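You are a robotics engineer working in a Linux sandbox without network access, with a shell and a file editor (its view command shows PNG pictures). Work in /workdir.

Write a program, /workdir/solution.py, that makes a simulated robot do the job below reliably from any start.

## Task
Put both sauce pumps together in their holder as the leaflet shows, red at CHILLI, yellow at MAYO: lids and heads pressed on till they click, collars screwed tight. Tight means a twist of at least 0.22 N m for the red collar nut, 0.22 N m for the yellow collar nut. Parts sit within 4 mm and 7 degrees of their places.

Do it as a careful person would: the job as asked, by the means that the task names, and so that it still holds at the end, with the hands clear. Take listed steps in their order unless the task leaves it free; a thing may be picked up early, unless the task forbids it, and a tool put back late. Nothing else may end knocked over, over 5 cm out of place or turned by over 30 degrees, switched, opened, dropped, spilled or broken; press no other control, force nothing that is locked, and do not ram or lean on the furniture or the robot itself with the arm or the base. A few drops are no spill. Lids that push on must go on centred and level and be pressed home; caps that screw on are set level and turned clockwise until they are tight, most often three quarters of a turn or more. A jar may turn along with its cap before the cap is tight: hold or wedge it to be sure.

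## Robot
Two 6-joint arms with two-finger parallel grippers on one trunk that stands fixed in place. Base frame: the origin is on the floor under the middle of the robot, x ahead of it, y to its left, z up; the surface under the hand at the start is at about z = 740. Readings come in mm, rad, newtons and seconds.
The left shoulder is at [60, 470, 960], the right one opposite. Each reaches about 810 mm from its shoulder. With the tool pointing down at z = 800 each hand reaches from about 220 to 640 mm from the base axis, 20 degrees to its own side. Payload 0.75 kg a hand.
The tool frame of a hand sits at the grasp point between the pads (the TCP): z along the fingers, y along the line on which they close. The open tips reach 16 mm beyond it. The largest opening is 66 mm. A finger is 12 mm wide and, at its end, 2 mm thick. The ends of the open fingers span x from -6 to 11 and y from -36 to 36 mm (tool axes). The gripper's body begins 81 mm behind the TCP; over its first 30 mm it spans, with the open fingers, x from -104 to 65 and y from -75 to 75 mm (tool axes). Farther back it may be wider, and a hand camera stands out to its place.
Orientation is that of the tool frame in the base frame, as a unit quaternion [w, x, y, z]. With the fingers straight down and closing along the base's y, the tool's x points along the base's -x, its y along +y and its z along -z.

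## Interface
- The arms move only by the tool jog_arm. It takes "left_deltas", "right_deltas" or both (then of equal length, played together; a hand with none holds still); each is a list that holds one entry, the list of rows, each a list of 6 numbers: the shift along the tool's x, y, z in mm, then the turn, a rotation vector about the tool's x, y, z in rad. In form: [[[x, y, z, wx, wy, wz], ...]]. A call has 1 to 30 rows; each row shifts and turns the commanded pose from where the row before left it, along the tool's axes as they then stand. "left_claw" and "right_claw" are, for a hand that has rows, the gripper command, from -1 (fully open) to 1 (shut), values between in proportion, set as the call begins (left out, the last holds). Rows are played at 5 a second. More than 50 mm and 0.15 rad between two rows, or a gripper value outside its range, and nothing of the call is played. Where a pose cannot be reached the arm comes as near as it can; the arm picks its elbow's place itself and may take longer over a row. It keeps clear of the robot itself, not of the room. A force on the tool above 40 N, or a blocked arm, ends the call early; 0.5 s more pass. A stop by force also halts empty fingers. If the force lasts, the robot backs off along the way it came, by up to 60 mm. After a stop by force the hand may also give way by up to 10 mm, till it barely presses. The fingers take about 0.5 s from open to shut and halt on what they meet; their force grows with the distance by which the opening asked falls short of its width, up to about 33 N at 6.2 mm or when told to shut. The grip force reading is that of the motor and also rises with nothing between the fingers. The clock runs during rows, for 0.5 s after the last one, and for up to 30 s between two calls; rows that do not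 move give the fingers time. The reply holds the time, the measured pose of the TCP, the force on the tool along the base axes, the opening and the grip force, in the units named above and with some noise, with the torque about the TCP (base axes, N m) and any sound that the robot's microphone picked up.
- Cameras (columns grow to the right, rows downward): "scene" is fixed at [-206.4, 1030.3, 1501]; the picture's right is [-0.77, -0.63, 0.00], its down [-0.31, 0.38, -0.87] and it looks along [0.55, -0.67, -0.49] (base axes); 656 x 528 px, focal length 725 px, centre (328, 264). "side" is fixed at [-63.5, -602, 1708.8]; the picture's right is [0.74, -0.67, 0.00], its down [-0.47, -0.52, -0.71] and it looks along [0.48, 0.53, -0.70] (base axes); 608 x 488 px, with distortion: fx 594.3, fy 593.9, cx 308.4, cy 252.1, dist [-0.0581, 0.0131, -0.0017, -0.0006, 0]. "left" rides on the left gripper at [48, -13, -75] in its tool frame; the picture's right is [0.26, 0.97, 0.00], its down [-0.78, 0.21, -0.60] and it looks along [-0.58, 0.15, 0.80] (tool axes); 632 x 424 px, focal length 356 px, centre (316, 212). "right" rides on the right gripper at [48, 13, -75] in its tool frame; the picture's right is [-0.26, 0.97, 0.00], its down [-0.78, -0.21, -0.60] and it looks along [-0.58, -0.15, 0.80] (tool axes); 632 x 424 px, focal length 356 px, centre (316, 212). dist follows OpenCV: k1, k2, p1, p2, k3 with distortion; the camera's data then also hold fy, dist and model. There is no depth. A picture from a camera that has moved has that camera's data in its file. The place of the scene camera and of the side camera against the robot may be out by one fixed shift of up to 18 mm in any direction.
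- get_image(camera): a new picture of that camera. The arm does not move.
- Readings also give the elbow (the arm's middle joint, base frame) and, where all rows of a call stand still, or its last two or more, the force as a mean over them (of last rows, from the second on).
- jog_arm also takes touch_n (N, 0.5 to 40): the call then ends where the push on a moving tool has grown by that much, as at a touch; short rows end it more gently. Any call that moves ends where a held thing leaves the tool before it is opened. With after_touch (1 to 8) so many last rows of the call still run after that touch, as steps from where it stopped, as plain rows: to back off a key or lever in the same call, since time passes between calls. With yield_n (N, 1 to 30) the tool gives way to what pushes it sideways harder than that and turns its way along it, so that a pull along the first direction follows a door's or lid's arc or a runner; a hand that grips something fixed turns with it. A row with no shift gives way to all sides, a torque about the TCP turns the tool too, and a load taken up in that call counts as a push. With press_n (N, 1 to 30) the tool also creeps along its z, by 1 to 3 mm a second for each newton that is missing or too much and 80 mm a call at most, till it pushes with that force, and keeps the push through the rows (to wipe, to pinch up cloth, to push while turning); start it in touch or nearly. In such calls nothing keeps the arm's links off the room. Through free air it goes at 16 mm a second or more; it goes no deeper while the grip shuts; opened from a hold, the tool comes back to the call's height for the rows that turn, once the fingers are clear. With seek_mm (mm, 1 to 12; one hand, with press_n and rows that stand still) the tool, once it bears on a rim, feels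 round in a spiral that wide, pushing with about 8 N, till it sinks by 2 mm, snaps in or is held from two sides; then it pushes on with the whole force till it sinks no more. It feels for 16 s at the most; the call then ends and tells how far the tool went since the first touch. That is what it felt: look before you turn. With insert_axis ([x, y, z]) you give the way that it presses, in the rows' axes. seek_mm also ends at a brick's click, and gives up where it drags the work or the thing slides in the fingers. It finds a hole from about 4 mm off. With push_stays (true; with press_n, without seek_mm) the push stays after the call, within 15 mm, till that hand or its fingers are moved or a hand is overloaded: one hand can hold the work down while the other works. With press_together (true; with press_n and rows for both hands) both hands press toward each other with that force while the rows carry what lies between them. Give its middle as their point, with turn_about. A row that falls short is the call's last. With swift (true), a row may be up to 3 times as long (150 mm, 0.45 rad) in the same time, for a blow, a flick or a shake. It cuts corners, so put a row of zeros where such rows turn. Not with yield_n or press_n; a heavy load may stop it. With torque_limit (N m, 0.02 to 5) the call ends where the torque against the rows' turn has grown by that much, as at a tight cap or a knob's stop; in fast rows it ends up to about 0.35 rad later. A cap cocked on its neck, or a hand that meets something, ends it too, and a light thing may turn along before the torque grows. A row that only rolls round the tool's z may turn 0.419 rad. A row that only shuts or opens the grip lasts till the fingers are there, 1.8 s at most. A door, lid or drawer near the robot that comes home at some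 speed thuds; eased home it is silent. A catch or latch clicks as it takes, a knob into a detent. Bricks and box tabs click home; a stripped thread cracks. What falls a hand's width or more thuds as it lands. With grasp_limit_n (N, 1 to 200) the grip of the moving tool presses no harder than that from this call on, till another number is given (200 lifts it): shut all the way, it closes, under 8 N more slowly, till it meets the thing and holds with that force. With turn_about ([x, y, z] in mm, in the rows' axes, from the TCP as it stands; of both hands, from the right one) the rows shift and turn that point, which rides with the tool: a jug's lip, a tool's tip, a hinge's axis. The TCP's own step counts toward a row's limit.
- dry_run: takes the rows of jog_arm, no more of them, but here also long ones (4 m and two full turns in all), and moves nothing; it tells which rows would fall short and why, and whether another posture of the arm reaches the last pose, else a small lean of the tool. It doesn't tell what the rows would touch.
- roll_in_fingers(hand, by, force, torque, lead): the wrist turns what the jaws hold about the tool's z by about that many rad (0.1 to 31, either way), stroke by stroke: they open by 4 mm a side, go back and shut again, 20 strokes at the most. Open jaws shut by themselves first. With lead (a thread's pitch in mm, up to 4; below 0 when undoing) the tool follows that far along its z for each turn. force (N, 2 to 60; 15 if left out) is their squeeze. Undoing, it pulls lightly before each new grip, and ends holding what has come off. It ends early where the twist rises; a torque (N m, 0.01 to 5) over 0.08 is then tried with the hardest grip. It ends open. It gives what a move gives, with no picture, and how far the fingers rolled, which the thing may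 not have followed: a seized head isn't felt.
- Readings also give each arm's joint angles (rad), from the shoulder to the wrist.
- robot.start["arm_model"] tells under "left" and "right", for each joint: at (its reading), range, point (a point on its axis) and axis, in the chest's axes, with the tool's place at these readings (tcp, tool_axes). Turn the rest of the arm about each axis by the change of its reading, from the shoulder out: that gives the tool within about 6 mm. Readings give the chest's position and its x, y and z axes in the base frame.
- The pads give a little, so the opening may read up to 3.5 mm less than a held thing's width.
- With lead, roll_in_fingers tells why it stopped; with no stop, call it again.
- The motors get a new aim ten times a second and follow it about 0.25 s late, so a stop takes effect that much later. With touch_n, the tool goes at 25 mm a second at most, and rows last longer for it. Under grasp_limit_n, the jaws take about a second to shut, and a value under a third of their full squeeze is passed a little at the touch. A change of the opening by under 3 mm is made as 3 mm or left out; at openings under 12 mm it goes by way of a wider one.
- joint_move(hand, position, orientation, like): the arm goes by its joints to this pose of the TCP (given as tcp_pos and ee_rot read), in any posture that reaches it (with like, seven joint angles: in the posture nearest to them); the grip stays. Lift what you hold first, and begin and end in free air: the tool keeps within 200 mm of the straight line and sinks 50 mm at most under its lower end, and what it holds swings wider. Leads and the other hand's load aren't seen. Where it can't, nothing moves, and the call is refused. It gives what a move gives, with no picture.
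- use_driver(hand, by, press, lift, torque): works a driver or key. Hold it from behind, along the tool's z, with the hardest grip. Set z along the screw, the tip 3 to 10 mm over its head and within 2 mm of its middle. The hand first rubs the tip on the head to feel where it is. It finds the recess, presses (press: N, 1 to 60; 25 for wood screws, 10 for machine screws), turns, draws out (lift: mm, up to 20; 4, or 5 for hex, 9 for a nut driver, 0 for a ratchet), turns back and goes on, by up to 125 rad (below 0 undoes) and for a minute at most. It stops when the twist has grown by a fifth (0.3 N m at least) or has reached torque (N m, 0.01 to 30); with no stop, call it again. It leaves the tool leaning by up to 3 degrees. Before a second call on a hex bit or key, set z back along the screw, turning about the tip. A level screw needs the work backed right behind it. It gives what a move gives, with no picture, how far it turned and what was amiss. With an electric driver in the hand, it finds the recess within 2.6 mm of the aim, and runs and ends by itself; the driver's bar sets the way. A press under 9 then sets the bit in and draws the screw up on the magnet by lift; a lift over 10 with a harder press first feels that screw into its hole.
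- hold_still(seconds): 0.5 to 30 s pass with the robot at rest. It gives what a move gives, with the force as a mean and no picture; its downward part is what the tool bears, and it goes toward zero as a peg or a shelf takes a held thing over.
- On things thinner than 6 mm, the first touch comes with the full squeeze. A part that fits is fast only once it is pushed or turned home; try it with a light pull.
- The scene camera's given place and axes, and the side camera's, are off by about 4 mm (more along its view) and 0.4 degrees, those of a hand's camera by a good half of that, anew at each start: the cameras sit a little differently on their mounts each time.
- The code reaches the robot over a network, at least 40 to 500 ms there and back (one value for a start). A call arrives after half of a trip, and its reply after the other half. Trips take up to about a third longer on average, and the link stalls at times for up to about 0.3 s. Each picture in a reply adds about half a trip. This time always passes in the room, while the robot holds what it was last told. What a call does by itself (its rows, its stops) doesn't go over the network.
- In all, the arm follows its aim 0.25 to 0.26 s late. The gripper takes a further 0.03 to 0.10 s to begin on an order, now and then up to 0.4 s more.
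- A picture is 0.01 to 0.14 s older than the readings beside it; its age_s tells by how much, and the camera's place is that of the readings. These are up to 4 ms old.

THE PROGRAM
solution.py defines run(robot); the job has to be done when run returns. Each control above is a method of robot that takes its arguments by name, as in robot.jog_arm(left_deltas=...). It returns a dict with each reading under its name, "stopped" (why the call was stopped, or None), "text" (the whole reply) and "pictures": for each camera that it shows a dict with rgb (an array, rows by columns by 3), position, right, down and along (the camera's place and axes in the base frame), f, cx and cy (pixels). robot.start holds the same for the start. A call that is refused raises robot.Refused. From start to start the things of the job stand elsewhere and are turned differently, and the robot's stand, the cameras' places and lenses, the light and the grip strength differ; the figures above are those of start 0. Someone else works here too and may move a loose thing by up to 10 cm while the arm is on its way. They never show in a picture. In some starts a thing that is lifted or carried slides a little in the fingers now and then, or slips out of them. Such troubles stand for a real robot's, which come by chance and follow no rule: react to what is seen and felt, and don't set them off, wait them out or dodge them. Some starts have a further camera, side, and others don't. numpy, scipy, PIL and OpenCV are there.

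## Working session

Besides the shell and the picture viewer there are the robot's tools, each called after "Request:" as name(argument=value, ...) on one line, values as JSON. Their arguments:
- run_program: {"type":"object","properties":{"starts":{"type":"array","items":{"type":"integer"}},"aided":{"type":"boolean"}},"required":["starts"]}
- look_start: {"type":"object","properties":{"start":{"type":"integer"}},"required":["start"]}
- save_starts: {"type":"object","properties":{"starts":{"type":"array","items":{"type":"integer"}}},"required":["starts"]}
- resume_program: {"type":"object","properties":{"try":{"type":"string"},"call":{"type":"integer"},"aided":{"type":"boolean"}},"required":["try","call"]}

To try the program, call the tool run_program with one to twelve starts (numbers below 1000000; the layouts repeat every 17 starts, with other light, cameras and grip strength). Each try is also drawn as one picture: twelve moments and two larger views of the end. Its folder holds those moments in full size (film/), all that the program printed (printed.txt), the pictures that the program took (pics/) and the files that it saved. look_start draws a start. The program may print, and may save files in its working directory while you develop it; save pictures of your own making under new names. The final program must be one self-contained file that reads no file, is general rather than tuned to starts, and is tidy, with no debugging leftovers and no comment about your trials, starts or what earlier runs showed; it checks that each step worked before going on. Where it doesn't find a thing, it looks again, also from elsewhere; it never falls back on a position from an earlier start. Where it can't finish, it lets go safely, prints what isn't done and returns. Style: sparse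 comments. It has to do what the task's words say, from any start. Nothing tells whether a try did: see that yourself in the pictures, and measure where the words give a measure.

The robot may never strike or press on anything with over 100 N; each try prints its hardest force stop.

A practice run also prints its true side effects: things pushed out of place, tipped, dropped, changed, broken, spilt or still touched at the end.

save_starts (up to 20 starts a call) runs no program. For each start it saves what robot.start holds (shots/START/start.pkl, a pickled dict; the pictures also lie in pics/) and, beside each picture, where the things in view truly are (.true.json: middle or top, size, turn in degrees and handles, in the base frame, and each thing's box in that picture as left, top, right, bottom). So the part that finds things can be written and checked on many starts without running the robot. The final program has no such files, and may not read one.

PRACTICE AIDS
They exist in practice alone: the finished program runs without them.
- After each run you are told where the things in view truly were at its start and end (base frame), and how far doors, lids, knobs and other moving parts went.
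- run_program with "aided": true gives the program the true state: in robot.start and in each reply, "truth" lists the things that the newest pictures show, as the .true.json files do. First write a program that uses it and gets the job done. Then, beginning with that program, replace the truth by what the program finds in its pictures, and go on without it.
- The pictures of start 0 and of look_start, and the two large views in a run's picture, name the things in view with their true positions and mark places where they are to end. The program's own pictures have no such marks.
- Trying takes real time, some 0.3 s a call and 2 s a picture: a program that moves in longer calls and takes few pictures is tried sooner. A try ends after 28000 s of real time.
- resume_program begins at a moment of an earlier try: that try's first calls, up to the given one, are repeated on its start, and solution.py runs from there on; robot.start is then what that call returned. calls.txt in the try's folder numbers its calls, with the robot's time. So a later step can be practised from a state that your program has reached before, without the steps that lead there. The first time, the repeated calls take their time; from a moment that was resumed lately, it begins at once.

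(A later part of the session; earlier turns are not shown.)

```bash
cd /workdir && ls -d tries/052* runs/052* 2>/dev/null | head -20; cat tools/lg.sh; cat exp/dbg.py; cat exp/stress.py; cat exp/x.py
```

```text
runs/052_start239
runs/052_start240
runs/052_start241
runs/052_start243
runs/052_start244
runs/052_start246
runs/052_start249
runs/052_start250
runs/052_start251
runs/052_start252
runs/052_start254
runs/052_start255
#!/bin/bash
# lg.sh run from to [width]: squeezed log lines between two call numbers
awk -v a=$2 -v b=$3 '$1+0>=a && $1+0<=b' /workdir/runs/$1/log.txt | sed 's/ slack.*//; s/\[ */[/g; s/ *\]/]/g; s/  */ /g; s/truth d/T/g; s/\.[0-9]\{5,\}//g' | sed 's/^ //' | cut -c1-${4:-150}


# ======== debugging only
import pickle, sys, time, traceback, builtins, resource
np.set_printoptions(suppress=True,linewidth=200,precision=1)
LOG=open('log.txt','w',buffering=1);DEPTH=[0];STATE=dict(truth=None,t=0,n=0,pics=0,fits=0);CALLS=[]
def say(*a): builtins.print(f"{STATE['n']:4d} "+' '*DEPTH[0],*a,file=LOG)
def print(*a): builtins.print(*a);say('PRINT',*a)
def extra(r): return [t for t in r['text'].split('\n') if not t.startswith(('time','left_','right_','chest','left joints','right joints','stop'))]
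def lean_of(a): return angle_between(a.tool[:3,2],-Z)/DEG
def truth_of(t):
    c=[x for x in STATE['truth'] or [] if x['name'].endswith(t.kind) and (t.colour not in WELLS or x['name'].startswith(t.colour))]
    if not c: return ''
    x=min(c,key=lambda x:norm(np.array(x['centre'])-t.middle));return f"truth d{np.array(x['centre'])-t.middle} y{x['yaw']:.0f} t{x['tilt']}"
_call=Arm.call
def call(self,control,**k):
    r=_call(self,control,**k);STATE.update(t=r['time'])
    if r.get('truth'): STATE['truth']=r['truth']
    if control=='get_image': return r
    if extra(r) or r['stopped']: say('!!',self.name,control,r['stopped'],extra(r),self.tool[:3,3],self.width)
    CALLS.append(dict(n=STATE['n'],h=self.name,aim=self.inverse(self.aim),q=self.q,F=self.force,M=self.torque,t=r['time'],w=self.width,way=self.way,trim=self.trim.copy(),by=[f.name for f in traceback.extract_stack()[-9:-2] if f.name!='g']))
    if STATE.get('verbose'): say('  >',self.tool[:3,3],self.force,self.torque*100,self.width,*[truth_of(t) for t in STATE['verbose']])
    return r
Arm.call=call
_look=Arm.look
def look(self):
    v=_look(self);v.n=STATE['n'];return v
Arm.look=look
def pack(v): return dict(n=v.n,h=v.arm.name,q=v.q,mount=v.mount,f=v.f,centre=v.centre,other_q=v.other_q,clear=cv2.imencode('.png',v.clear)[1])
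def crop(v,ts,things,n=300):
    t=ts[0];u=v.project(apply(v.frame_of(t)@t.T,t.shape.hull));u=np.clip(u,0,[632,424]);c=(u.min(0)+u.max(0))/2;s=n/((u.max(0)-u.min(0)).max()*1.3+70)
    M=np.array([[-s,0,n/2+s*c[0]],[0,-s,n/2+s*c[1]]]);o=cv2.warpAffine((255*(v.rgb[...,::-1]/255)**.7).astype(np.uint8),M,(n,n),flags=cv2.INTER_CUBIC)
    for t,col in zip(ts,[(0,255,0)]+[(255,255,0)]*9):
        for x in v.outline(t,things,6)[1]: cv2.circle(o,tuple(np.rint((M[:,:2]@x+M[:,2])*16).astype(int)),11,col,-1,cv2.LINE_AA,4)
    cv2.putText(o,str(v.n),(3,14),0,.5,(255,0,255),1);return o
def snapshot(tag,ts,views,before):
    J=STATE['job'];os.makedirs('dbg',exist_ok=True);name=f"dbg/{STATE['n']:04d}_{tag}_{ts[0].kind}"
    if views: cv2.imwrite(name+'.jpg',np.hstack([crop(v,ts,J.things) for v in views[:3]]))
    pickle.dump(dict(views=[pack(v) for v in views],errors=[a.errors for a in J.arms],cast=[a.cast for a in J.arms],drift=[a.drift for a in J.arms],ts=[J.things.index(t) for t in ts],before=before,
        things=[(t.kind,t.colour,t.T,t.hand and t.hand.name) for t in J.things],truth=STATE['truth']),open(name+'.pkl','wb'))
_fit,_match=fit,match
def fit(spreads,views,*a,**k):
    by=sys._getframe(1).f_code.co_name;r=_fit(spreads,views,*a,**k)
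    if by=='track': by=sys._getframe(2).f_code.co_name
    if by=='check_surroundings': say('around',*[f'{t.kind} {s:.2f}/{n:.0f}' for t,(s,n) in r.items() if n>15 and s<.35])
    elif by not in('match','recognise'):
        B=STATE['before'];J=STATE['job']
        say('fit',' | '.join(f"{t.kind} {r[t][0]:.2f}/{r[t][1]:.0f} d{offset(t.T,B[J.things.index(t)])/[1,1,1,DEG,DEG,DEG]}" for t in spreads),'slack',*[v.slack[:3] for v in views]);snapshot(by,list(spreads),views,B)
        if STATE['truth']: say('   ',' | '.join(f"{t.kind} T{angle_between(t.axis,Z)/DEG:.0f} {truth_of(t)}" for t in spreads))
    return r
def match(t,spread,views,*a,**k):
    by=sys._getframe(1).f_code.co_name;b=t.T;r=_match(t,spread,views,*a,**k)
    if by=='match_resting': by=sys._getframe(2).f_code.co_name
    if by=='likeliest_pose': say(f'rival {t} {r:.2f}/{sum(len(v.outline(t,a[0])[0]) for v in views)} T{t.tilt/DEG:.0f}',truth_of(t))
    elif by!='best':
        say(f'match {t} {r:.2f} d{offset(t.T,b)/[1,1,1,DEG,DEG,DEG]}',truth_of(t))
        if by=='confirm': snapshot(by,[t],views,STATE['before'])
    return r
_gl=gleams
def gleams(k,b,v):
    q=np.quantile;o=[]
    def f(*a): o.append(q(*a));return o[-1]
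    np.quantile=f
    try: _gl('ball',b,v);_gl('spring',b,v)
    finally: np.quantile=q
    say('gleams',k,[round(float(x),2) for x in o]);return _gl(k,b,v)
def wrap_method(cls,name,after=None):
    f=getattr(cls,name)
    def g(self,*a,**k):
        if name=='install' and a[0]==globals().get('STOP_AT'): raise Trouble('stop')
        if name in('install','feed','fasten','insert','tighten'): save(self,name)
        if cls.__name__=='Job': STATE['job']=self;STATE['before']=[t.T for t in self.things]
        args=' '.join(x.name if isinstance(x,Arm) else str(x) for x in a if isinstance(x,(Arm,Thing,str,int,float)))
        if not after: say(name,args,f"[t={STATE['t']:.0f}]" if DEPTH[0]==0 else '')
        DEPTH[0]+=1;n=STATE['n']
        if name in VERBOSE:
            t=a[0] if isinstance(a[0],Thing) else a[0].held;STATE['verbose']=[x for x in self.things if t and x.colour==t.colour and x.kind in(t.kind,'lid')]
        try: r=f(self,*a,**k)
        finally:
            DEPTH[0]-=1
            if name in VERBOSE: STATE['verbose']=None
        if after: say(name,args,f"({STATE['n']-n})",after(self,a,k,r))
        return r
    setattr(cls,name,g)
VERBOSE=('tighten','press')
for _n in 'install hand_over fit_part take_stock fasten locate take set_down insert feed press screw tighten survey back_off press_home aim_spout'.split():
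    if hasattr(Job,_n): wrap_method(Job,_n)
wrap_method(Job,'inspect',lambda s,a,k,r:f'lean {lean_of(a[0]):.0f}')
wrap_method(Job,'confirm',lambda s,a,k,r:r)
wrap_method(Job,'check_seat',lambda s,a,k,r:f'{r} {offset(a[1].T,a[2].seat(a[1].kind))/[1,1,1,DEG,DEG,DEG]}')
wrap_method(Job,'begin',lambda s,a,k,r:f'{a[0].arm.name} {a[0].angle/DEG:.0f} lean {lean_of(a[0].arm):.0f}')
wrap_method(Job,'touch',lambda s,a,k,r:f'{a[0].arm.name} lean {lean_of(a[0].arm):.0f}')
wrap_method(Job,'shut',lambda s,a,k,r:a[0].width)
wrap_method(Arm,'dip',lambda s,a,k,r:f'{r:.1f} F{s.force} '+(truth_of(s.held) if s.held else ''))
wrap_method(Job,'reach_round',lambda s,a,k,r:f'lean {lean_of(a[0]):.0f} miss {a[0].miss(a[1],10*Z)[:3]}')
wrap_method(Arm,'settle',lambda s,a,k,r:s.miss(a[0],a[1] if len(a)>1 else 16*Z)/[1,1,1,DEG,DEG,DEG])
wrap_method(Arm,'descend',lambda s,a,k,r:f'{s.miss(a[0],a[1])[:3]} F{s.force} '+(truth_of(s.held) if s.held else ''))
wrap_method(Search,'best',lambda s,a,k,r:f'{r} {r.middle} {np.round(sorted(-100*f[0] for f in r.note)[:3])}' if r else None)
def save(J,tag):
    os.makedirs('state',exist_ok=True)
    pickle.dump(dict(arms=[{k:v for k,v in vars(a).items() if k not in('other','held','robot')} for a in J.arms],
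        things=[(t.kind,t.colour,t.T,t.sure,t.hand and t.hand.name,t.grip and tuple(t.grip)) for t in J.things],fast=[t.fast for t in J.things],setter=[t.setter and t.setter.name for t in J.things],
        pumps=[{k:J.things.index(t) for k,t in p.parts.items()} for p in J.pumps]),open(f"state/{STATE['n']}_{tag}.pkl",'wb'))
def restore(robot,path):
    D=pickle.load(open('/workdir/'+path,'rb'));robot.start=pickle.load(open('/workdir/shots/2/start.pkl','rb'));J=Job(robot);A={a.name:a for a in J.arms}
    for a,d in zip(J.arms,D['arms']): vars(a).update(d)
    for k,c,T,sure,h,g in D['things']:
        t=Thing(k,c,T);t.sure,t.hand,t.grip=sure,A.get(h),g and Grip(*(*g,False)[:5]);J.things.append(t)
        if h: A[h].held=t
    for t,f in zip(J.things,D.get('fast',())): t.fast=f
    J.holder=J.all('holder')[0];J.pumps=[Pump(c,J.holder) for c in WELLS]
    for p,d in zip(J.pumps,D['pumps']): p.parts={k:J.things[i] for k,i in d.items()}
    for t,h in zip(J.things,D.get('setter') or [t in J.fitted() and 'left' for t in J.things]): t.setter=A.get(h)
    J.stale=False
    STATE.update(n=int(path.split('/')[-1].split('_')[0]),job=J,before=[t.T for t in J.things]);return J
class Counted:
    def __init__(s,robot): s.real,s.start,s.Refused=robot,robot.start,robot.Refused
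    def __getattr__(s,name):
        def f(**k):
            STATE['n']+=1;return getattr(s.real,name)(**k)
        return f
_run=run
def run(robot):
    robot=Counted(robot)
    if globals().get('RESUME') and _run.__name__=='run':
        J=restore(robot,RESUME);globals()['Job']=lambda r:J
    try: _run(robot)
    except Exception as e: say(traceback.format_exc());builtins.print("CRASH",repr(e))
    finally:
        pickle.dump(CALLS,open('calls.pkl','wb'));say(f"END t={STATE['t']:.0f} cpu={time.process_time():.0f} mem={resource.getrusage(0).ru_maxrss//1024}")
RNG=[None];DROP=[False];_take,_travel,_fasten=Job.take,Job.travel,Job.fasten;DROPS=collections.Counter()
def take(s,arm,part,grip):
    RNG[0]=RNG[0] or np.random.default_rng(int(abs(arm.errors[3])*1e8))
    _take(s,arm,part,grip);DROP[0]=not DROPS[part.kind,len(s.fitted())] and RNG[0].random()<{'jar':.2,'lid':.25,'ball':.25}.get(part.kind,.4)
def travel(s,arm,goal,width=OPEN):
    if not(DROP[0] and arm.held): return _travel(s,arm,goal,width)
    DROP[0]=False;DROPS[arm.held.kind,len(s.fitted())]+=1;stops=[arm.tool,*s.route(arm,goal,arm.width)]
    P=np.concatenate([arm.sweep(a,b) for a,b in itertools.pairwise(stops)]);arm.move(*P[:RNG[0].integers(2,len(P)+1)],pace=40)
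    part=arm.let_go();say('DROP',part,part.middle);arm.wait(3,width=min(arm.width+25,OPEN));TR[0]=4;arm.halt(Lost(f'DROP {part} at {STATE["n"]}'))
def fasten(s,arm,part,pump): return s.check_seat(arm,part,pump) if part.kind in('nut','head') else _fasten(s,arm,part,pump)
Job.take,Job.travel,Job.fasten=take,travel,fasten
_locate=Job.locate
def locate(s,part):
    try: _locate(s,part)
    except Lost: raise SystemError(f'not found {part} {truth_of(part)}')
Job.locate=locate
_install=Job.install
def install(s,*a):
    if STATE['n']>1900: raise SystemError('enough')
    _install(s,*a)
Job.install=install
_bo=Job.back_off;TR=[0]
def back_off(self,*a):
    TR[0]+=1
    if TR[0]>9 or STATE['n']>2300: raise SystemError('too many troubles')
    _bo(self,*a)
Job.back_off=back_off
```

```bash
cd /workdir && cat src/g_plan.py
```

```text
# ---------------------------------------------------------------- planning grips, routes and viewpoints

# Where each part may be gripped: the height on it, its width there, and how far along the tool's z the pads meet it.
GRIPS = {"jar": [(100, 3.1, 4)], "lid": [(23, 37.7, 10)], "ball": [(0, 12.2, 13)], "nut": [(14, 49.3, 10)],
         "barrel": [(125, 37.4, 11), (100, 28.4, 11), (75, 28.4, 11)], "spring": [(38, 20.1, 12.5), (24, 20.1, 12.5)],
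         "plunger": [(66, 10.5, 14), (52, 10.5, 14), (35, 10.5, 14)], "head": [(14, 32.3, 10)]}
# An overturned part is gripped only to be handed over: a point on it, the line of closing, its width and the pad's place.
STOPGAPS = {"lid": [((0, 30, 10), Y, 27, 10)], "nut": [((0, 0, 10), Y, 49.3, 11)],
            "head": [((0, -34, 17), X, 7.3, 13), ((0, -34, 17), Z, 7.3, 13)]}
JAR_WALL = 40.3
Grip = collections.namedtuple("Grip", "T width opening cost stopgap")
Stroke = collections.namedtuple("Stroke", "cost arm grip T angle")
Touch = collections.namedtuple("Touch", "cost arm T width")
Handover = collections.namedtuple("Handover", "cost grip T")


def cheapest(plans):
    best = min(plans, key=lambda plan: plan.cost)
    if not np.isfinite(best.cost):
        raise Trouble("no hand has room for the next step")
    return best


def hand_spheres():
    """Spheres that fill the shut hand: x, y, z, radius, and the way each moves as the jaws open."""
    spheres = []
    for z, side in itertools.product((16, 12, 7, 1, -6, -15, -26, -38, -52, -66), (-1, 1)):
        x0, x1, y0, y1 = (np.interp(-z, -FINGER[:, 0], column) for column in FINGER.T[1:])
        r = (y1 - y0) / 2
        spheres.append(grid(np.linspace(x0 + r, x1 - r, 3), [side * (y0 + r)], [z], [r], [side]))
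    for box in HAND_BODY:
        r = (box.high - box.low).min() / 2
        axes = [np.linspace(a + r, b - r, int(np.ceil((b - a - 2 * r) / (1.5 * r))) + 1) for a, b in zip(box.low, box.high)]
        spheres.append(grid(*axes, [1.3 * r], [0]))
    return np.concatenate(spheres)


SPHERES = hand_spheres()


def turns_about(point, rotations):
    return np.array([turned(pose(), R, point) for R in rotations])


SPINS = turns_about(0 * Z, yaws(range(0, 360, 10)))


@functools.cache
def symmetries(kind):
    """The turns in a part's own frame that leave it as it is."""
    tips = {"ball": range(-60, 61, 12), "spring": (0, 180)}.get(kind, [0])
    tips = turns_about(SHAPES[kind].middle * Z, [rot(tip * DEG * Y) for tip in tips])
    return SPINS[:1] if kind == "head" else (SPINS[:, None] @ tips).reshape(-1, 4, 4)


@functools.cache
def grips(kind):
    """All ways to hold a part, as poses of the tool in the part's frame."""
    leans = [0] if kind == "ball" else range(-136, 137, 8) if kind in LYING_TILTS else range(-72, 73, 8)
    walls = (-JAR_WALL, JAR_WALL) if kind == "jar" else [0]
    bearings = (45, 65, 90, 115, 135, 225, 245, 270, 295, 315) if kind == "head" else [0]
    found = []
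    for (height, width, pad), lean, wall, yaw, spare in itertools.product(GRIPS[kind], leans, walls, bearings, (22, 11)):
        R = hand_turn(yaw * DEG, lean * DEG, yaw * DEG)
        cost = 11 / spare + 0.2 * (lean < 0) + abs(wall) * (lean / 300) ** 2 + (GRIPS[kind][0][0] - height) / 40
        found.append((pose([0, wall, height] - R @ [PADS[0], 0, pad], R), width, min(width + spare, OPEN), cost, False))
    return Grip(*map(np.array, zip(*found)))


def stopgap_grips(kind):
    found = []
    for (point, line, width, pad), side, lean, spare in itertools.product(STOPGAPS[kind], (-1, 1), range(0, 360, 12), (20, 11)):
        R = swing(Y, side * line) @ rot(lean * DEG * Y)
        found.append((pose(point - R @ [PADS[0], 0, pad], R), width, min(width + spare, OPEN), 11 / spare, True))
    return Grip(*map(np.array, zip(*found)))


def nth(grip, index):
    return Grip(*(column[index] for column in grip))


def way_out(poses):
    """Upward, as far as the fingers can slide that way past what lies between them; else backward."""
    up = unit(Z - poses[..., 2:3, 1] * poses[..., :3, 1])
    return np.where(up[..., 2:] > 0.8, up, -poses[..., :3, 2])


class Scene:
    def __init__(self, arms):
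        self.arms, self.things = arms, []

    def all(self, kind):
        return [t for t in self.things if t.kind == kind]

    def home(self, arm):
        return pose((330, 480 * arm.side, 1040), hand_turn())

    def obstacles(self, arm, ignore=()):
        return [t for t in self.things if t.hand is not arm and t not in ignore] + [Thing("trunk", "grey", pose())]

    def limbs_at(self, arm, T, width):
        elbow, wrist, _ = arm.links(arm.inverse(T))
        return [Thing("hand" if width > 2 else "fist", "grey", T), Thing("forearm", "grey", pose(elbow, swing(Z, wrist - elbow)))]

    def limbs(self, arm, claimed=True):
        """An arm as obstacles, with the places that its hand is about to go to."""
        return self.limbs_at(arm, arm.tool, arm.width) + [Thing("hand", "grey", T) for T in claimed * arm.claim]

    def gaps(self, P, radii, obstacles, horizon):
        """The free room round each sphere, up to the horizon."""
        wall = min([t.T[0, 3] + t.shape.high[0] - 10 for t in self.all("leaflet")], default=np.inf)
        radii = np.broadcast_to(radii, P.shape[:-1])
        gap = np.minimum(np.minimum(P[..., 2] - TABLE, wall - P[..., 0]) - radii, horizon)
        coordinates = np.moveaxis(P, -1, 0).astype(np.float32, order="C")
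        low, high = coordinates - (radii + horizon), coordinates + (radii + horizon)
        for thing in obstacles:
            extra = 12 if thing.kind in ("hand", "forearm") else 0
            hull = apply(thing.place, thing.shape.hull)
            near = ((high > hull.min(0)[:, None, None] - extra) & (low < hull.max(0)[:, None, None] + extra)).all(0)
            if near.any():
                gap[near] = np.minimum(gap[near], room(thing, P[near]) - radii[near] - extra)
        return gap

    def hand_gaps(self, arm, poses, opening, obstacles, horizon, loaded=False):
        local = SPHERES[:, :3] + np.multiply.outer(np.broadcast_to(opening, len(poses)) / 2, SPHERES[:, 4:] * Y)
        radii = SPHERES[:, 3]
        if loaded and arm.held:
            load = apply(arm.held.T, np.concatenate([apply(T, solid.skin) for solid, T in arm.held.shape.solids]))
            local = np.concatenate([local, np.broadcast_to(load, (len(poses), *load.shape))], 1)
            radii = np.r_[radii, np.zeros(len(load))]
        return self.gaps(local @ np.swapaxes(poses[:, :3, :3], 1, 2) + poses[:, None, :3, 3], radii, obstacles, horizon)

    def clearance(self, arm, T, opening):
        return self.hand_gaps(arm, T[None], opening, self.obstacles(arm), 25, True).min()

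    def rate(self, arm, poses, opening, rise, obstacles):
        """The cost of coming down to each pose from a height, by joint limits, lean and room."""
        opening, up = np.broadcast_to(opening, poses.shape[:-2]), way_out(poses)
        cost = np.maximum(arm.strain(shifted(poses, -3 * up)), arm.strain(shifted(poses, np.array(rise)[..., None] * up)) / 2)
        lean = np.arccos(np.clip(-poses[..., 2, 2], -1, 1)) / (45 * DEG)
        cost += lean ** 2 + lean ** 4 / 4 + np.where(up[..., 2] > 0.8, 12 * (1 - up[..., 2]), 8)
        for height in [h for h in (0, 15, 45, 90) if h <= np.max(rise)]:
            possible = np.isfinite(cost)
            gaps = self.hand_gaps(arm, shifted(poses, height * up)[possible], opening[possible], obstacles, 9)
            tight = np.where(gaps > -3, ((9 - gaps) / 6) ** 3 + 15 * (gaps < 0.5) * (1.5 - gaps), np.inf)
            cost[possible] += (tight.max(1) + 0.1 * tight.sum(1)) / (2 if height else 1)
        return cost

    def rate_grips(self, arm, part, grip, T):
        """Tool poses and their costs, for each grip and each turn, with the part resting at this pose."""
        poses = T @ symmetries(part.kind) @ grip.T[..., None, :, :]
        obstacles = self.obstacles(arm, [part]) + [Thing(part.kind, part.colour, T)]
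        return poses, self.rate(arm, poses, np.array(grip.opening)[..., None], 60, obstacles)

    def rate_fitting(self, arm, part, grip, pump):
        """The same for letting go of the part in the pump; a head is best set on with its spout already right."""
        seat = pump.seat(part.kind)
        turns = SPINS if part.kind != "ball" else symmetries("ball")
        poses = shifted(seat, UNFASTENED.get(part.kind, 0) * Z) @ turns @ grip.T[..., None, :, :]
        guide, lead, _ = ENTRIES[part.kind][0]
        rise = pump.mouth(guide)[2] - lead - seat[2, 3] + HOVER
        if part.kind in DROPPED_IN:
            tips = finger_sections(0, 1)[:2].reshape(-1, 3)
            lowest = (poses[..., 2, :3] @ tips.T).min(-1) + poses[..., 2, 3]
            drop = pump.mouth(guide)[2] + 2.5 - lowest
            poses, rise = shifted(poses, drop[..., None] * Z), rise - drop
        cost = self.rate(arm, poses, np.array(grip.opening)[..., None], np.maximum(rise, 45), self.obstacles(arm, [part]))
        return poses, cost + (part.kind == "head") * 0.4 * np.sqrt(np.abs(1 - turns[:, 0, 0]))

    def spare_places(self, part, share=1):
        """Poses of the part on a free spot of the table between the arms: standing, or lying in various directions."""
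        spots = grid([290, 320, 350], np.arange(-120, 121, 20), [TABLE + 20])
        free = np.min([room(t, spots) for t in self.things if t is not part], 0)
        spot = spots[(np.minimum(free, part.shape.reach + 60) - 0.2 * np.abs(spots[:, 1])).argmax()]
        turns = [] if part.kind == "barrel" else list(yaws(range(0, 360, 45 if part.kind == "head" else 360)))
        if part.kind == "barrel" or part.kind in LYING_TILTS and abs(part.axis[2]) < 0.5:
            turns += list(yaws(range(0, 360, 30)) @ rot(LYING_TILTS[part.kind][0] * DEG * Y))
        turns = [rot((1 - share) * rotvec(swing(R[:, 2], part.axis))) @ R for R in turns]
        return [pose(np.r_[(spot - R @ part.shape.middle)[:2], TABLE - (part.shape.hull @ R[2]).min()], R) for R in turns]

    def plan_transfer(self, part, pump, set_downs):
        """The arm and grip to take the part with, and where to set it down first if that is easier than one move."""
        overturned = part.kind in STOPGAPS and part.tilt > 55 * DEG
        grip = stopgap_grips(part.kind) if overturned else grips(part.kind)
        taking = np.array([self.rate_grips(arm, part, grip, part.T)[1].min(1) for arm in self.arms]) + grip.cost
        fitting = np.array(0 if overturned else [self.rate_fitting(arm, part, grip, pump)[1].min(1) for arm in self.arms])
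        plans = [(taking + fitting, None)]
        if part.kind != "ball" and plans[0][0].min() > taking.min() + fitting.min() + 2:
            for place in self.spare_places(part):
                there = np.array([self.rate_grips(arm, part, grip, place)[1].min(1) for arm in self.arms])
                plans.append((taking + there / 3 + (there + grip.cost + fitting).min() + 0.5 + 3 * set_downs, place))
        cost, place = min(plans, key=lambda plan: plan[0].min())
        if not np.isfinite(cost.min()):
            raise Trouble(f"no grip brings the {part} to its place")
        arm, best = np.unravel_index(cost.argmin(), cost.shape)
        return self.arms[arm], nth(grip, best), place

    def second_grips(self, arm):
        """The best few grips with which the other hand can take the held part and stand it up."""
        part, grip = arm.held, grips(arm.held.kind)
        hand = Thing("fingers", "grey", pose((300, 0, 1500)), hand_shape(part.grip.opening))
        holds, obstacles = symmetries(part.kind)[::3] @ grip.T[:, None], [hand, Thing(part.kind, part.colour, hand.T @ part.T)]
        cost = (grip.cost + self.rate_grips(arm.other, part, grip, self.spare_places(part)[0])[1].min(1))[:, None]
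        for back in (0, 30):
            poses = hand.T @ part.T @ holds.reshape(-1, 4, 4) @ pose(-back * Z)
            gaps = self.hand_gaps(arm.other, poses, grip.opening.repeat(holds.shape[1]), obstacles, 15)
            cost = cost + np.where(gaps > 0, ((15 - gaps) / 12) ** 4, np.inf).sum(1).reshape(holds.shape[:2])
        best = zip(*np.unravel_index(np.argsort(cost, None)[:10], cost.shape))
        return [nth(grip, i)._replace(T=holds[i, j], cost=cost[i, j]) for i, j in best]

    def plan_handover(self, arm):
        """Where a hand is to hold out its part, and the other hand's grip on it."""
        offers = np.tile(pose(), (4000, 1, 1))
        offers[:, :3, :3] = Rotation.random(len(offers), 0).as_matrix()
        offers[:, :3, 3] = np.random.default_rng(0).uniform((300, -120, 950), (480, 120, 1150), (len(offers), 3))
        giving, plans = arm.strain(offers) + arm.strain(offers @ pose(-50 * Z)) + 2 * offers[:, 2, 2], []
        for grip in self.second_grips(arm):
            takes = offers @ arm.held.T @ grip.T
            cost = grip.cost + giving + arm.other.strain(takes) + arm.other.strain(takes @ pose(-80 * Z)) + 2 * takes[:, 2, 2]
            for k in np.argsort(cost)[:8]:
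                free = self.hand_gaps(arm, np.array([offers[k], takes[k]]), OPEN, self.obstacles(arm), 60).min()
                plans.append(Handover(cost[k] + (6 - free / 10 if free > 25 else np.inf), grip, offers[k]))
        return cheapest(plans)

    def plan_stroke(self, arm, part, angle, beside=()):
        """How the arm best turns a seated part about its axis, by as much of the angle as one stroke can do."""
        grip, steps = grips(part.kind), np.arange(min(int(abs(angle) / (10 * DEG)), 17) + 2)
        poses = turned(part.T, swing(part.axis, Z), part.at(14)) @ SPINS @ grip.T[:, None]
        cost = self.rate(arm, poses, grip.opening[:, None], 50, [*self.obstacles(arm, [part]), *beside]) + 3 * grip.cost[:, None]
        arcs = (np.arange(len(symmetries(part.kind)))[:, None] + steps * (1 if angle > 0 else -1)) % len(SPINS)
        cost = np.maximum.accumulate(cost[:, arcs], -1)[..., 1:] + 9 / (steps[1:] - 0.7)
        best, start, length = np.unravel_index(cost.argmin(), cost.shape)
        angle = np.sign(angle) * min(abs(angle), (length + 1) * 10 * DEG)
        return Stroke(cost.min(), arm, nth(grip, best), poses[best, start], angle)

    def plan_touches(self, arm, centre, radius, width, leans):
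        """The best few poses for setting the fingertips down on a circle, pointing to its middle."""
        poses = []
        for toward, lean, flip in grid(np.arange(0, 360, 15), leans, (0, 180)) * DEG:
            R = hand_turn(toward + flip, lean, toward)
            tip = [FINGER[0, 2] * (1 - np.sign(R[2, 0].round(2))) / 2, 0, FINGER[0, 0]]
            poses.append(pose(centre - radius * heading(toward) - R @ tip, R))
        costs = self.rate(arm, shifted(np.array(poses), 6 * Z), width, 30, self.obstacles(arm))
        return [Touch(costs[k], arm, poses[k], width) for k in np.argsort(costs)[:4]]

    def plan_brace(self, nut, lid, angle):
        """Where one hand bears on the lid so that the other has room to turn the nut."""
        touches = [touch for arm in self.arms for touch in self.plan_touches(arm, lid.at(12), 37, 0, (40, 48, 56, 64))]
        return cheapest([t._replace(cost=t.cost + self.plan_stroke(t.arm.other, nut, angle, self.limbs_at(t.arm, t.T, 0)).cost)
                         for t in touches])

    def route(self, arm, goal, opening):
        """Stops on a free way to the goal, from a few raised and drawn-in copies of both ends."""
        ends = np.array([arm.tool, goal])
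        detours = np.array([shifted(T, up * Z - back * unit((T[:3, 3] - arm.shoulder) * [1, 1, 0]))
                            for T in ends for up, back in grid([0, 50, 120, 200], [0, 70, 150])[1:]] + [self.home(arm)])
        stops = np.concatenate([ends, detours[np.isfinite(arm.strain(detours))]])
        obstacles = self.obstacles(arm) + self.limbs(arm.other)
        free = self.hand_gaps(arm, stops, opening, obstacles, 25, True).min(1)
        least = min(6, free[:2].min() - 1.5)
        stops = stops[free > least]
        q = arm.inverse(stops) * [500, 450, 350, 150, 200, 80]
        lengths, checked = norm(q[:, None] - q) + 60, set()
        while True:
            total, previous = dijkstra(lengths, indices=1, return_predecessors=True)
            if not np.isfinite(total[0]):
                raise Trouble(f"the {arm.name} arm finds no free way")
            way = [0]
            while way[-1] != 1:
                way.append(previous[way[-1]])
            legs = set(itertools.pairwise(way)) - checked
            if not legs:
                return stops[way[1:]]
            for i, j in legs:
                free = self.hand_gaps(arm, arm.sweep(stops[i], stops[j]), opening, obstacles, 25, True).min(1)
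                lengths[j, i] += ((25 - free) ** 2).sum() if free.min() > least else np.inf
            checked |= legs

    def viewpoints(self, arm, point, distance, elevation, views=(), ignore=()):
        """Tool poses that show a point in the gap between the fingers, best first, from other sides than the given views."""
        mount = arm.mount[:3, 3]
        sight = unit(24 * Z - mount)
        around, down, roll, far = grid(np.arange(0, 360, 15) * DEG, np.minimum(elevation + np.array([0, 12, 26]) * DEG, 90 * DEG),
                                       np.arange(0, 360, 30) * DEG, distance * np.array([1, 1.25, 1.6])).T
        R = Rotation.from_euler("ZYZ", np.c_[around, np.pi / 2 + down, roll]).as_matrix() @ swing(sight, Z)
        poses, along = np.tile(pose(), (len(R), 1, 1)), R @ sight
        poses[:, :3, :3], poses[:, :3, 3] = R, point - far[:, None] * along - R @ mount
        cost = arm.strain(poses) + 2 * far / distance + down / (30 * DEG) + 0.15 * norm(arm.inverse(poses) - arm.q)
        for view in views:
            cost += 3 / (0.2 + norm(np.cross(along, unit(point - view.eye)))) + 1 / (0.3 + norm(rotvec(R @ view.tool[:3, :3].T)))
        best = np.argsort(cost)[:min(400, np.isfinite(cost).sum())]
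        free = self.hand_gaps(arm, poses[best], OPEN, self.obstacles(arm) + self.limbs(arm.other), 40).min(1)
        steps = np.linspace(0.2, 0.8, 12)
        line = point - (far[:, None] * along)[best, None] * steps[:, None]
        hidden = -self.gaps(line, 20 * (1 - steps), self.obstacles(arm, ignore) + self.limbs(arm.other, False), 0).min(1)
        cost = cost[best] + np.where(free > 20, (40 - free) / 20, np.inf) + hidden / 8
        return poses[best[np.argsort(cost)[:np.isfinite(cost).sum()]]]
```

```bash
cd /workdir && grep -n "PRINT\|DROP\|install" runs/052_start252/log.txt | cut -c1-140 | head -50
```

```text
1:   0  install jar [t=0]
55: 143  install jar [t=214]
71: 177   PRINT the right hand has no room there; trying again
75: 177   PRINT the right hand has no room there; trying again
122: 263  install lid [t=406]
162: 326  install lid [t=499]
200: 382  install barrel [t=579]
233: 446     DROP barrel [ 357.8   15.8 1031.2]
235: 448   PRINT DROP barrel at 447; trying again
317: 580   PRINT the barrel sticks on its way down; trying again
331: 607   PRINT the right arm does not get to its goal; trying again
363: 667   PRINT the holder is no longer where it was; trying again
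379: 699   PRINT the holder is no longer where it was; trying again
417: 774   PRINT the holder is no longer where it was; trying again
419:  File "solution.py", line 2121, in install
457:    job.install(kind, pump)
459:  File "solution.py", line 2307, in install
460:    _install(s,*a)
465:  File "solution.py", line 2125, in install
```

```bash
cd /workdir && tools/lg.sh 052_start252 440 670 260
```

```text
441 settle (1) [0.1 0.5 0.4 0.1 -0.3 -0.2]
442 settle (0) [-0.1 -0.5 0.1 -0.1 -0.1 0.2]
442 reach_round right (3) lean 39 miss [-0.1 -0.5 0.1]
443 shut right (1) 36.8
444 insert right 
446 DROP barrel [357.8 15.8 1031.2]
447 !! right jog_arm None ['heard: thud, thud'] [352.9 14.5 1101.] 61.8
448 PRINT DROP barrel at 447; trying again
448 back_off 
449 fit_part barrel 
449 locate barrel 
466 around
466 best (0) barrel [272.8 -181.7 757.1] [-11. -11. -9.]
466 best (0) None
466 rival barrel 0.18/200 T0 T[-63.4 -118.1 -49.5] y149 t86
466 rival barrel 0.46/35 T70 T[33.6 75.1 -1.8] y149 t86
466 match barrel 0.44 d[-0.6 -0.5 -0.3 -0. -0. -0.1] T[34. 75.6 -1.4] y149 t86
466 confirm barrel (0) True
483 around
483 best (0) barrel [304.9 -108.1 756.1] [-41. -15. -5.]
483 best (0) None
483 rival barrel 0.10/457 T69 T[31.2 78.7 -12.1] y149 t86
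483 rival barrel 0.82/326 T86 T[1.1 1.1 -1.] y149 t86
483 match barrel 0.83 d[0. -0. -0. -0.1 -0.1 -0.] T[1.1 1.1 -1.] y149 t86
483 confirm barrel (0) True
497 around tray 0.20/33
497 best (0) barrel [305.1 -108.5 755.7] [-45. -5.]
497 best (0) None
497 rival barrel 0.81/405 T86 T[0.9 1.5 -0.7] y149 t86
497 rival barrel 0.81/403 T86 T[0.9 1.5 -0.7] y149 t86
497 match barrel 0.81 d[0. -0. 0. 0.1 0.1 -0.] T[0.9 1.5 -0.7] y149 t86
497 confirm barrel (0) True
497 take right barrel 
503 match barrel 0.72 d[1. 0. 0.7 -0. 0.3 -0.3] T[0.2 1.4 -1.6] y149 t86
503 confirm barrel 0.26 (0) True
503 around
504 settle (0) [-0.8 -0.7 -1. -0.2 0.1 0.2]
507 settle (2) [0.7 -0.8 0.1 -0.3 -0.1 -0.6]
507 reach_round right (4) lean 39 miss [0.6 -0.8 0.2]
508 shut right (1) 37.8
509 insert right 
528 match barrel 0.76 d[-1.2 0.9 1.7 -0.3 -0.6 0.3] T[-1.5 4. -0.6] y-132 t1
528 match barrel 0.60 d[0.6 0.1 -0.5 -0. 0.3 0.] T[-1.4 3.4 -0.4] y-132 t1
528 fit barrel 0.80/249 d[-1.2 1.1 1.5 -0.4 -0.6 0.4] | holder 0.71/200 d[0.8 0. -0. -0. -0. 0.5] | jar 0.95/133 d[1.6 -1.7 0. -0.5 -0.1 0.2] | lid 0.78/445 d[1.6 -0.8 -0.3 0.1 -0.3 -44.8]
528 barrel T1 T[-1.5 4.2 -0.7] y-132 t1 | holder T0 T[-1.1 3.1 -0.9] y-5 t0 | jar T0 T[-1.1 3.2 -0.8] y-89 t0 | lid T0 T[-1.2 2.8 -0.6] y-66 t0
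528 inspect right (14) lean 48
528 feed right lid 0 4 
529 settle (0) [0.5 -1.6 -1. -0.2 0.1 0.1]
530 dip 875 (1) -3.5 F[-1.2 -1.2 -0.2] T[-0.7 3.5 -0.6] y-131 t1
531 descend (1) [1. 0.7 1.5] F[1.6 1.3 0.8] T[-1.2 3.3 -0.6] y-131 t0
531 feed right lid 55 1.2 
533 settle (1) [1. -0.6 1.7 -0.1 -0. -0.5]
535 dip 875 (2) 0.6 F[-0.4 0.4 1.4] T[-0.8 3.9 -0.7] y-131 t0
537 descend (2) [-0.6 0.2 1.3] F[-0.4 0.5 1.1] T[-0.7 3.1 -0.8] y-131 t0
539 descend (2) [-3.7 -2.5 -37.1] F[-2.1 -1.5 8.5] T[-1.9 3.1 -0.5] y-131 t0
543 match barrel 0.62 d[2.1 -0.1 -1.8 -0.2 1.2 -0.2] T[-1.2 2.4 0.1] y-131 t0
543 match barrel 0.58 d[0.1 0.1 -0.2 -0. 0. 0.] T[-0.8 2.8 0.] y-131 t0
543 fit barrel 0.68/156 d[2.5 0.1 -2.3 -0.2 1.3 -0.1] | holder 0.73/159 d[0.1 1.1 -0. -0. -0. -0.3] | jar 0.93/74 d[1.3 2.1 -0.6 0.2 0.4 -0.] | lid 0.73/228 d[1.9 2.6 0.1 -0.8 0. 0.]
543 barrel T0 T[-1.4 2.1 -0.2] y-131 t0 | holder T0 T[-1.2 1.9 -0.9] y-5 t0 | jar T0 T[-2.8 2.3 0.8] y-89 t1 | lid T1 T[-2.2 2. 0.3] y-66 t1
543 inspect right (4) lean 48
544 settle (0) [0.4 1.1 2.4 0.2 -0.1 0.1]
545 descend (1) [-3.9 -2.2 -37.5] F[-2.6 -4.3 7.5] T[-3.7 1.1 0.4] y-131 t1
549 match barrel 0.68 d[2.6 -0.5 -3.7 0.2 2.1 -0.3] T[-1.3 2.2 0.6] y-131 t1
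549 match barrel 0.66 d[-0. -0. 0. 0. -0. -0.] T[-1.1 2.5 0.2] y-131 t1
549 fit barrel 0.72/151 d[2.7 -0.5 -3.8 0.2 2.2 -0.3] | holder 0.71/156 d[0.2 -0. -0. -0. -0. 0.] | jar 0.84/71 d[0.3 0.6 0.1 0. -0. -0.] | lid 0.72/225 d[0.2 0.5 0.1 -0.3 0.1 0.]
549 barrel T1 T[-1.6 2. 0.4] y-131 t1 | holder T0 T[-1.4 2. -0.9] y-5 t0 | jar T0 T[-2.2 1.7 0.7] y-89 t2 | lid T1 T[-1.4 2.5 0.2] y-66 t2
549 inspect right (4) lean 50
552 settle (2) [0.2 0.2 0.2 -0.1 0.1 0.]
553 descend (1) [-4.1 -1.7 -36.9] F[-0.8 -1.9 6.3] T[-2.9 0.6 0.4] y-131 t1
558 match barrel 0.65 d[3.3 -0.7 -4.2 0.1 2.5 -0.3] T[-0.8 1.9 0.6] y-131 t1
558 match barrel 0.58 d[0.1 -0. -0.1 0. 0. -0.] T[-0.1 2.3 0.2] y-131 t1
558 fit barrel 0.73/133 d[3.3 -0.8 -4.3 0.1 2.5 -0.3] | holder 0.73/135 d[1. 0.2 -0. -0. -0. 0.1] | jar 0.71/99 d[0.1 1. 0.1 0.2 0.2 -0.] | lid 0.73/227 d[0.7 1.2 0.3 0.2 0.3 -0.]
558 barrel T1 T[-1.1 1.6 0.6] y-131 t1 | holder T0 T[-2.3 1.7 -0.8] y-5 t0 | jar T1 T[-2.4 0.9 0.5] y-89 t2 | lid T1 T[-2.2 1.3 0.9] y-66 t2
558 inspect right (5) lean 52
559 settle (0) [-0.1 0.5 0.4 0.4 -0. -0.4]
560 descend (1) [-2.9 -0.5 -36.7] F[-1.3 -1.4 6.1] T[-1.9 1.7 0.4] y-131 t1
565 match barrel 0.68 d[1. -0.7 -0.8 0.5 0.7 -0.] T[-1.2 2.4 0.6] y-131 t1
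565 match barrel 0.65 d[-0. -0. 0. 0. -0. -0.] T[-0.8 2.6 0.3] y-131 t1
565 fit barrel 0.73/133 d[0.8 -0.8 -0.6 0.5 0.6 -0.] | holder 0.66/135 d[0.3 0.7 -0. 0. -0. -0.] | jar 0.43/98 d[1.7 1.2 -0.1 0.1 -0.4 -0.] | lid 0.63/226 d[1.4 0.2 -0.3 0.2 0.1 -0.]
565 barrel T1 T[-1.5 1.9 1.2] y-131 t1 | holder T0 T[-2.7 1.1 -0.8] y-5 t0 | jar T0 T[-3.7 -0.2 1.6] y-89 t3 | lid T1 T[-2.7 1.1 1.2] y-66 t3
565 inspect right (5) lean 54
567 settle (1) [-0.3 0.7 -0.5 0. 0.1 -0.2]
568 descend (1) [-4.5 -1.4 -37.1] F[-2.2 -2.1 6.1] T[-5.2 0.9 0.6] y-131 t2
578 match barrel 0.69 d[6.1 -0.1 -8.5 0.6 5.2 0.5] T[-0.5 3. 1.4] y-131 t2
578 match barrel 0.81 d[0.1 0. -0.1 -0. 0. 0.] T[-0. 2.4 0.9] y-131 t2
578 fit barrel 0.76/164 d[6. -0. -8.4 0.6 5.1 0.5] | holder 0.67/181 d[0.1 -0.5 -0. 0. -0. 0.3] | jar 0.64/205 d[-0.9 -1.4 0.3 -0.3 0.7 0.] | lid 0.59/419 d[0.4 -1.4 0.2 -0.2 0.7 -0.]
578 barrel T4 T[-0.7 3.1 1.7] y-131 t2 | holder T0 T[-2.8 1.5 -0.8] y-5 t0 | jar T1 T[-3.5 1. 1.4] y-89 t3 | lid T2 T[-2.2 2.5 1.] y-66 t3
578 inspect right (10) lean 55
580 settle (1) [-0.7 0.5 -0.6 -0. 0.3 0.1]
580 PRINT the barrel sticks on its way down; trying again
580 back_off 
583 fit_part barrel 
583 insert right 
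601 match barrel 0.62 d[-0.2 -1.2 -0.3 -0.2 -0.3 -0.6] T[-1.5 3.6 -0.6] y-130 t1
601 match barrel 0.77 d[0.1 0. -0.1 -0. 0.1 0.] T[-1.6 2.9 0.1] y-130 t1
601 fit barrel 0.66/244 d[-0.2 -1.2 -0.3 -0.3 -0.3 -0.6] | holder 0.77/138 d[-1.2 -1.7 0. 0. 0. -0.] | jar 0.25/175 d[2.1 -1.8 -0.9 -0.4 -0.7 0.] | lid 0.14/442 d[-0.5 -2.1 -1.1 0.8 -1.4 -0.]
601 barrel T0 T[-1.7 3.2 -1.2] y-130 t1 | holder T0 T[-1.6 3.2 -0.8] y-5 t0 | jar T0 T[-1. 2.4 42.3] y-82 t9 | lid T0 T[-9.4 3.8 42.1] y-60 t9
601 inspect right (12) lean 59
601 feed right lid 0 4 
603 settle (1) [2. -0.5 -0.8 -0.1 -0. -0.5]
604 dip 874 (1) -1.1 F[-0.6 -0.6 1.5] T[-1.6 3.5 -1.3] y-130 t0
606 descend (2) [0.8 -0.8 2.3] F[-1.5 -0.9 3.] T[-19.4 -3.8 1.9] y-126 t18
606 feed right lid 55 1.2 
607 PRINT the right arm does not get to its goal; trying again
607 back_off 
608 fit_part barrel 
608 set_down right 
623 match barrel 0.21 d[5.4 -1.3 -5.8 0.4 1.2 -0.6] T[6.6 -2.6 19.6] y-93 t112
623 match barrel 0.20 d[14.7 -2.3 -19.4 0.8 8.6 -1.] T[4.6 -1.3 23.9] y-93 t112
623 match barrel 0.78 d[6.1 -2.3 -29.7 1.6 13.7 -0.9] T[-0. -0.1 -0.5] y-93 t112
623 match barrel 0.70 d[0.1 -0.1 -0. 0. -0. -0.1] T[0.6 0.8 -1.3] y-93 t112
623 inspect right (7) lean 28
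629 settle (0) [1.2 1.1 1.3 0.2 -0. -0.4]
630 descend (1) [1. -1.3 -0.6] F[-1.9 -2.7 2.2] T[0. -0.3 0.4] y-124 t86
632 locate barrel 
644 around tray 0.17/85
644 best (0) barrel [286.8 -122.1 756.] [-54. -5.]
644 best (0) None
644 rival barrel 0.87/394 T86 T[0.2 1.1 -1.] y-124 t86
644 rival barrel 0.87/393 T86 T[0.2 1.1 -1.] y-124 t86
644 match barrel 0.88 d[-0. -0. 0. -0.6 0.3 -0.] T[0.2 1.1 -1.] y-124 t86
644 confirm barrel (0) True
644 take right barrel 
648 match barrel 0.79 d[0.2 -0. 0.2 -0.4 0.2 0.1] T[-0.1 1. -1.3] y-124 t86
648 confirm barrel 0.26 (0) True
648 around
650 settle (1) [0.1 0. 1. -0.1 -0.1 -0.2]
652 settle (1) [-0.1 -1.1 0.1 0.1 0. -0.1]
652 reach_round right (4) lean 46 miss [-0.1 -1.1 0.1]
653 shut right (1) 37.2
654 insert right 
667 match barrel 0.73 d[-0.2 -1.4 0.1 0.3 -0.1 -0.7] T[-0.9 3.7 -0.9] y-105 t1
667 match barrel 0.62 d[0.6 0.1 -0.4 -0. 0.3 0.] T[-0.5 2.8 -0.6] y-105 t1
667 fit barrel 0.77/250 d[-0.1 -1.4 0.1 0.3 -0.1 -0.7] | holder 0.62/87 d[1.6 0.9 -0. 0. -0. -0.3] | jar 0.15/182 d[-1.1 1.7 0.2 0. -0.3 0.] | lid 0.12/445 d[-0.6 2.1 0.4 0.2 0.4 -0.]
667 barrel T1 T[-0.8 3.4 -0.8] y-105 t1 | holder T0 T[-3.2 2.4 -0.8] y-5 t0 | jar T0 T[-13.6 -1.3 16.] y-87 t50 | lid T1 T[-61.8 2.8 -5.4] y-71 t50
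667 PRINT the holder is no longer where it was; trying again
667 back_off 
667 locate holder 
```

```bash
cd /workdir && for f in runs/04[0-9]_*/log.txt runs/05*/log.txt; do awk -v f=$f '/feed .* lid 55/{on=1;n=0;s=""} on&&/ descend /{s=s" | "$0} on&&/fasten|PRINT/{on=0; print f, s}' $f; done | sed 's/truth d\[[^]]*\] y[-0-9]* //g; s/\[ */[/g; s/  */ /g; s/descend ([0-9]*) //g; s/runs.//; s/.log.txt//' | awk -F'|' 'NF>3' | cut -c1-330; grep -c "feed .* lid 55" runs/04[0-9]_*/log.txt runs/05*/log.txt | awk -F: '{s+=$2} END{print s}'
```

```text
044_start204 | 420 [-2.9 -2.7 -5.5] F[0.9 2.3 8.4] t2 | 429 [-0.7 -1.3 -3.1] F[-0.4 -1.3 6.2] t8 | 438 [-1.7 -1.3 -2.8] F[0. -0.1 7.5] t8 | 439 [-2.9 -3.6 -51. ] F[0.3 -0.8 7.1] t8 | 445 [-1.4 -2.8 -52.6] F[0.5 0.7 4.4] t0 | 453 [-2.5 -3.4 -53.4] F[1. 0.4 4.9] t1 | 469 [0.2 0.7 1.1] F[-1.7 -3.1 2.1] t1
044_start205 | 438 [0.7 -0.6 0.8] F[0.3 0.7 1.6] t0 | 440 [-2.8 -2.5 -32.9] F[-4.1 -2.9 10.3] t1 | 450 [-1. -0.1 1.3] F[0.1 0.1 1.7] t1
044_start208 | 576 [-4.4 2.6 -4.2] F[2.3 -2.1 7.5] t4 | 582 [-3.4 2.5 -2.7] F[3.3 -1.9 6.7] t10 | 585 [-6.4 3.5 -35.1] F[1.5 -0.1 7.3] t6 | 593 [0.3 0.2 -0.3] F[0.2 -0.9 1. ] t3
045_start209 | 716 [-1. 1.1 -5. ] F[-0.1 0.8 4.3] t1 | 720 [-0.1 0.4 -0.4] F[-0.3 -0.1 1.8] t0 | 725 [-0. 0.9 0.1] F[-1.4 2.3 1.2] t0
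045_start209 | 871 [-3. -1. -2.2] F[-0.7 0.8 7.9] t0 | 873 [-3.7 0.3 -32.8] F[-1.7 -0.2 8.8] t0 | 880 [-4.4 -1.2 -32.4] F[-3.2 -1. 10.9] t1 | 886 [-5.5 -0.3 -32.5] F[-2.4 -1.5 11.6] t2 | 893 [-4.2 1.4 -32.1] F[-4.4 -4.1 10.9] t2 | 901 [-7.5 1.5 -36.2] F[-3.9 -2.8 10. ] t4
045_start209 | 947 [-3.5 0. -7.1] F[-0.8 0. 7.1] t1 | 955 [-0.5 -0.7 2.2] F[-1.3 -1.7 0.2] t1 | 959 [0.6 1.7 0.1] F[-1.2 0.5 1.1] t1
045_start212 | 425 [-0.2 0.3 1.8] F[0.6 1.1 1.3] t0 | 427 [-2.1 -4.1 -37.2] F[-0.1 -1.4 7.6] t0 | 436 [-1.7 -4.8 -38.1] F[-1.3 -1.7 5.9] t1 | 442 [-2. -5.2 -37.9] F[1.3 0. 8. ] t2 | 456 [-2.4 -5.2 -37.8] F[-0.4 -0.1 4.6] t1 | 465 [0. -7.1 -38.6] F[-1.6 -1.8 3.8] t3
045_start212 | 567 [-3.3 -1. -1.4] F[-1.3 0.2 8.1] t1 | 568 [-6.1 -1.7 -49. ] F[-2.7 1.4 10.6] t3 | 580 [-0.1 -1.2 0.8] F[0.3 2.3 1.8] t0
048_start214 | 469 [-2. -2.1 -5.7] F[-0.7 0.6 5.1] t0 | 473 [0.4 -0.7 -0.2] F[0.8 1.5 1.3] t1 | 478 [0.5 -1. 0.3] F[0.7 0.9 0.9] t3
048_start217 | 401 [0.6 -0.9 -0.2] F[1.2 -0.5 0.6] t0 | 403 [-2.6 2.6 -34.9] F[-3.4 4.8 9.1] t1 | 410 [-5.1 2.6 -35.4] F[-2.1 1.6 10. ] t1 | 422 [-1.9 0.1 -0.2] F[-0.2 -0.3 1.4] t0
048_start217 | 527 [-0.1 0.7 -0.5] F[0.4 1.1 1.1] t0 | 529 [-4.6 0.6 -32.6] F[-1.7 0. 7.7] t1 | 541 [0.9 -0.7 2. ] F[-0.2 0. 1.3] t0
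048_start218 | 401 [-1.7 -1.6 -5.4] F[-1.7 1.6 9.7] t0 | 405 [-0.9 0.9 0.4] F[0. 1.1 0.3] t1 | 410 [0.4 0.3 0.3] F[0.2 1.4 1.2] t2
051_start222 | 530 [-3.8 1.4 -5.8] F[-0.6 -1.6 6. ] t1 | 537 [-0.3 0.5 0.4] F[0.2 -1.9 1.8] t1 | 539 [-5. 3. -37.1] F[-2. -0.6 8.8] t2 | 547 [1.1 -1.4 -0.2] F[-3.1 3.5 -0.4] t0
051_start228 | 498 [-3.1 4.4 -7.1] F[-0.3 0.2 4.5] t2 | 502 [-1.2 0.8 -0.5] F[0.4 -0.1 1.3] t1 | 507 [0.1 1.8 -0.1] F[0.5 -0.9 0.3] t1
051_start231 | 500 [0.4 -0.1 -0.4] F[0.5 0.5 1.8] t1 | 502 [0.2 -5.9 -37. ] F[-0.3 2. 7. ] t3 | 509 [-0.6 -5.9 -37.1] F[-0.7 -0.2 6.1] t5 | 518 [0.4 0.6 0.2] F[0.8 0.8 0.5] t1
051_start235 | 532 [-2.2 -0.5 -1.5] F[-2.3 -0.8 6.2] t0 | 533 [-4.3 -1.6 -50.2] F[-1.6 -1.5 9. ] t1 | 540 [-3.9 -3. -53.8] F[-1.6 -3.8 9.4] t1 | 546 [-3.6 -2.1 -54. ] F[-2.4 -1.9 5.8] t0 | 553 [-1.7 -2.7 -53.1] F[-2.3 -2.3 6.3] t1 | 560 [-2.9 -3. -53.4] F[-1.8 -1.7 6.6] t1
051_start235 | 600 [-0.6 -1.4 -5.1] F[-2.1 -4.4 3.5] t1 | 613 [-2.5 -1.9 -1.1] F[-0.1 -0.2 5.3] t1 | 618 [-0.3 -0.5 0.1] F[1.1 0.4 0.9] t3
051_start237 | 539 [0.7 0.9 2.5] F[1.9 -0.5 0.8] t0 | 541 [-4.1 2.7 -31.8] F[-2.9 1.8 14. ] t1 | 550 [0.5 0.6 -0.7] F[0.9 -0.7 1.7] t0
052_start239 | 708 [-0.9 -1.6 -5.4] F[-0.8 -1.4 4.5] t1 | 716 [0.6 1.3 0.7] F[0. 0. 0.7] t0 | 720 [-1. 1.9 0.5] F[-0.2 0.1 1.4] t0
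052_start240 | 704 [-1.3 1.4 -2.2] F[-2.4 2.3 3.8] t0 | 705 [-5.8 2.7 -49.5] F[-1.2 -0.2 6.8] t2 | 714 [-0.3 0.3 0.2] F[-0.1 0.8 1.4] t0
052_start251 | 552 [-1. -1.5 -4.7] F[-2.1 -1.2 4.1] t1 | 557 [-1.2 -0.3 0.8] F[1.5 0.8 2.2] t0 | 559 [-6. -1.9 -36.6] F[-3.3 -0.6 11.2] t1 | 568 [-3.8 -0.9 -36.2] F[-2.9 0.1 7.8] t1 | 575 [-5.7 -3.1 -41.7] F[-4. -1.5 9.3] t1 | 591 [-1.3 -0.2 0.5] F[-0.9 0.5 2.3] t0
052_start252 | 537 [-0.6 0.2 1.3] F[-0.4 0.5 1.1] t0 | 539 [-3.7 -2.5 -37.1] F[-2.1 -1.5 8.5] t0 | 545 [-3.9 -2.2 -37.5] F[-2.6 -4.3 7.5] t1 | 553 [-4.1 -1.7 -36.9] F[-0.8 -1.9 6.3] t1 | 560 [-2.9 -0.5 -36.7] F[-1.3 -1.4 6.1] t1 | 568 [-4.5 -1.4 -37.1] F[-2.2 -2.1 6.1] t2
82
```

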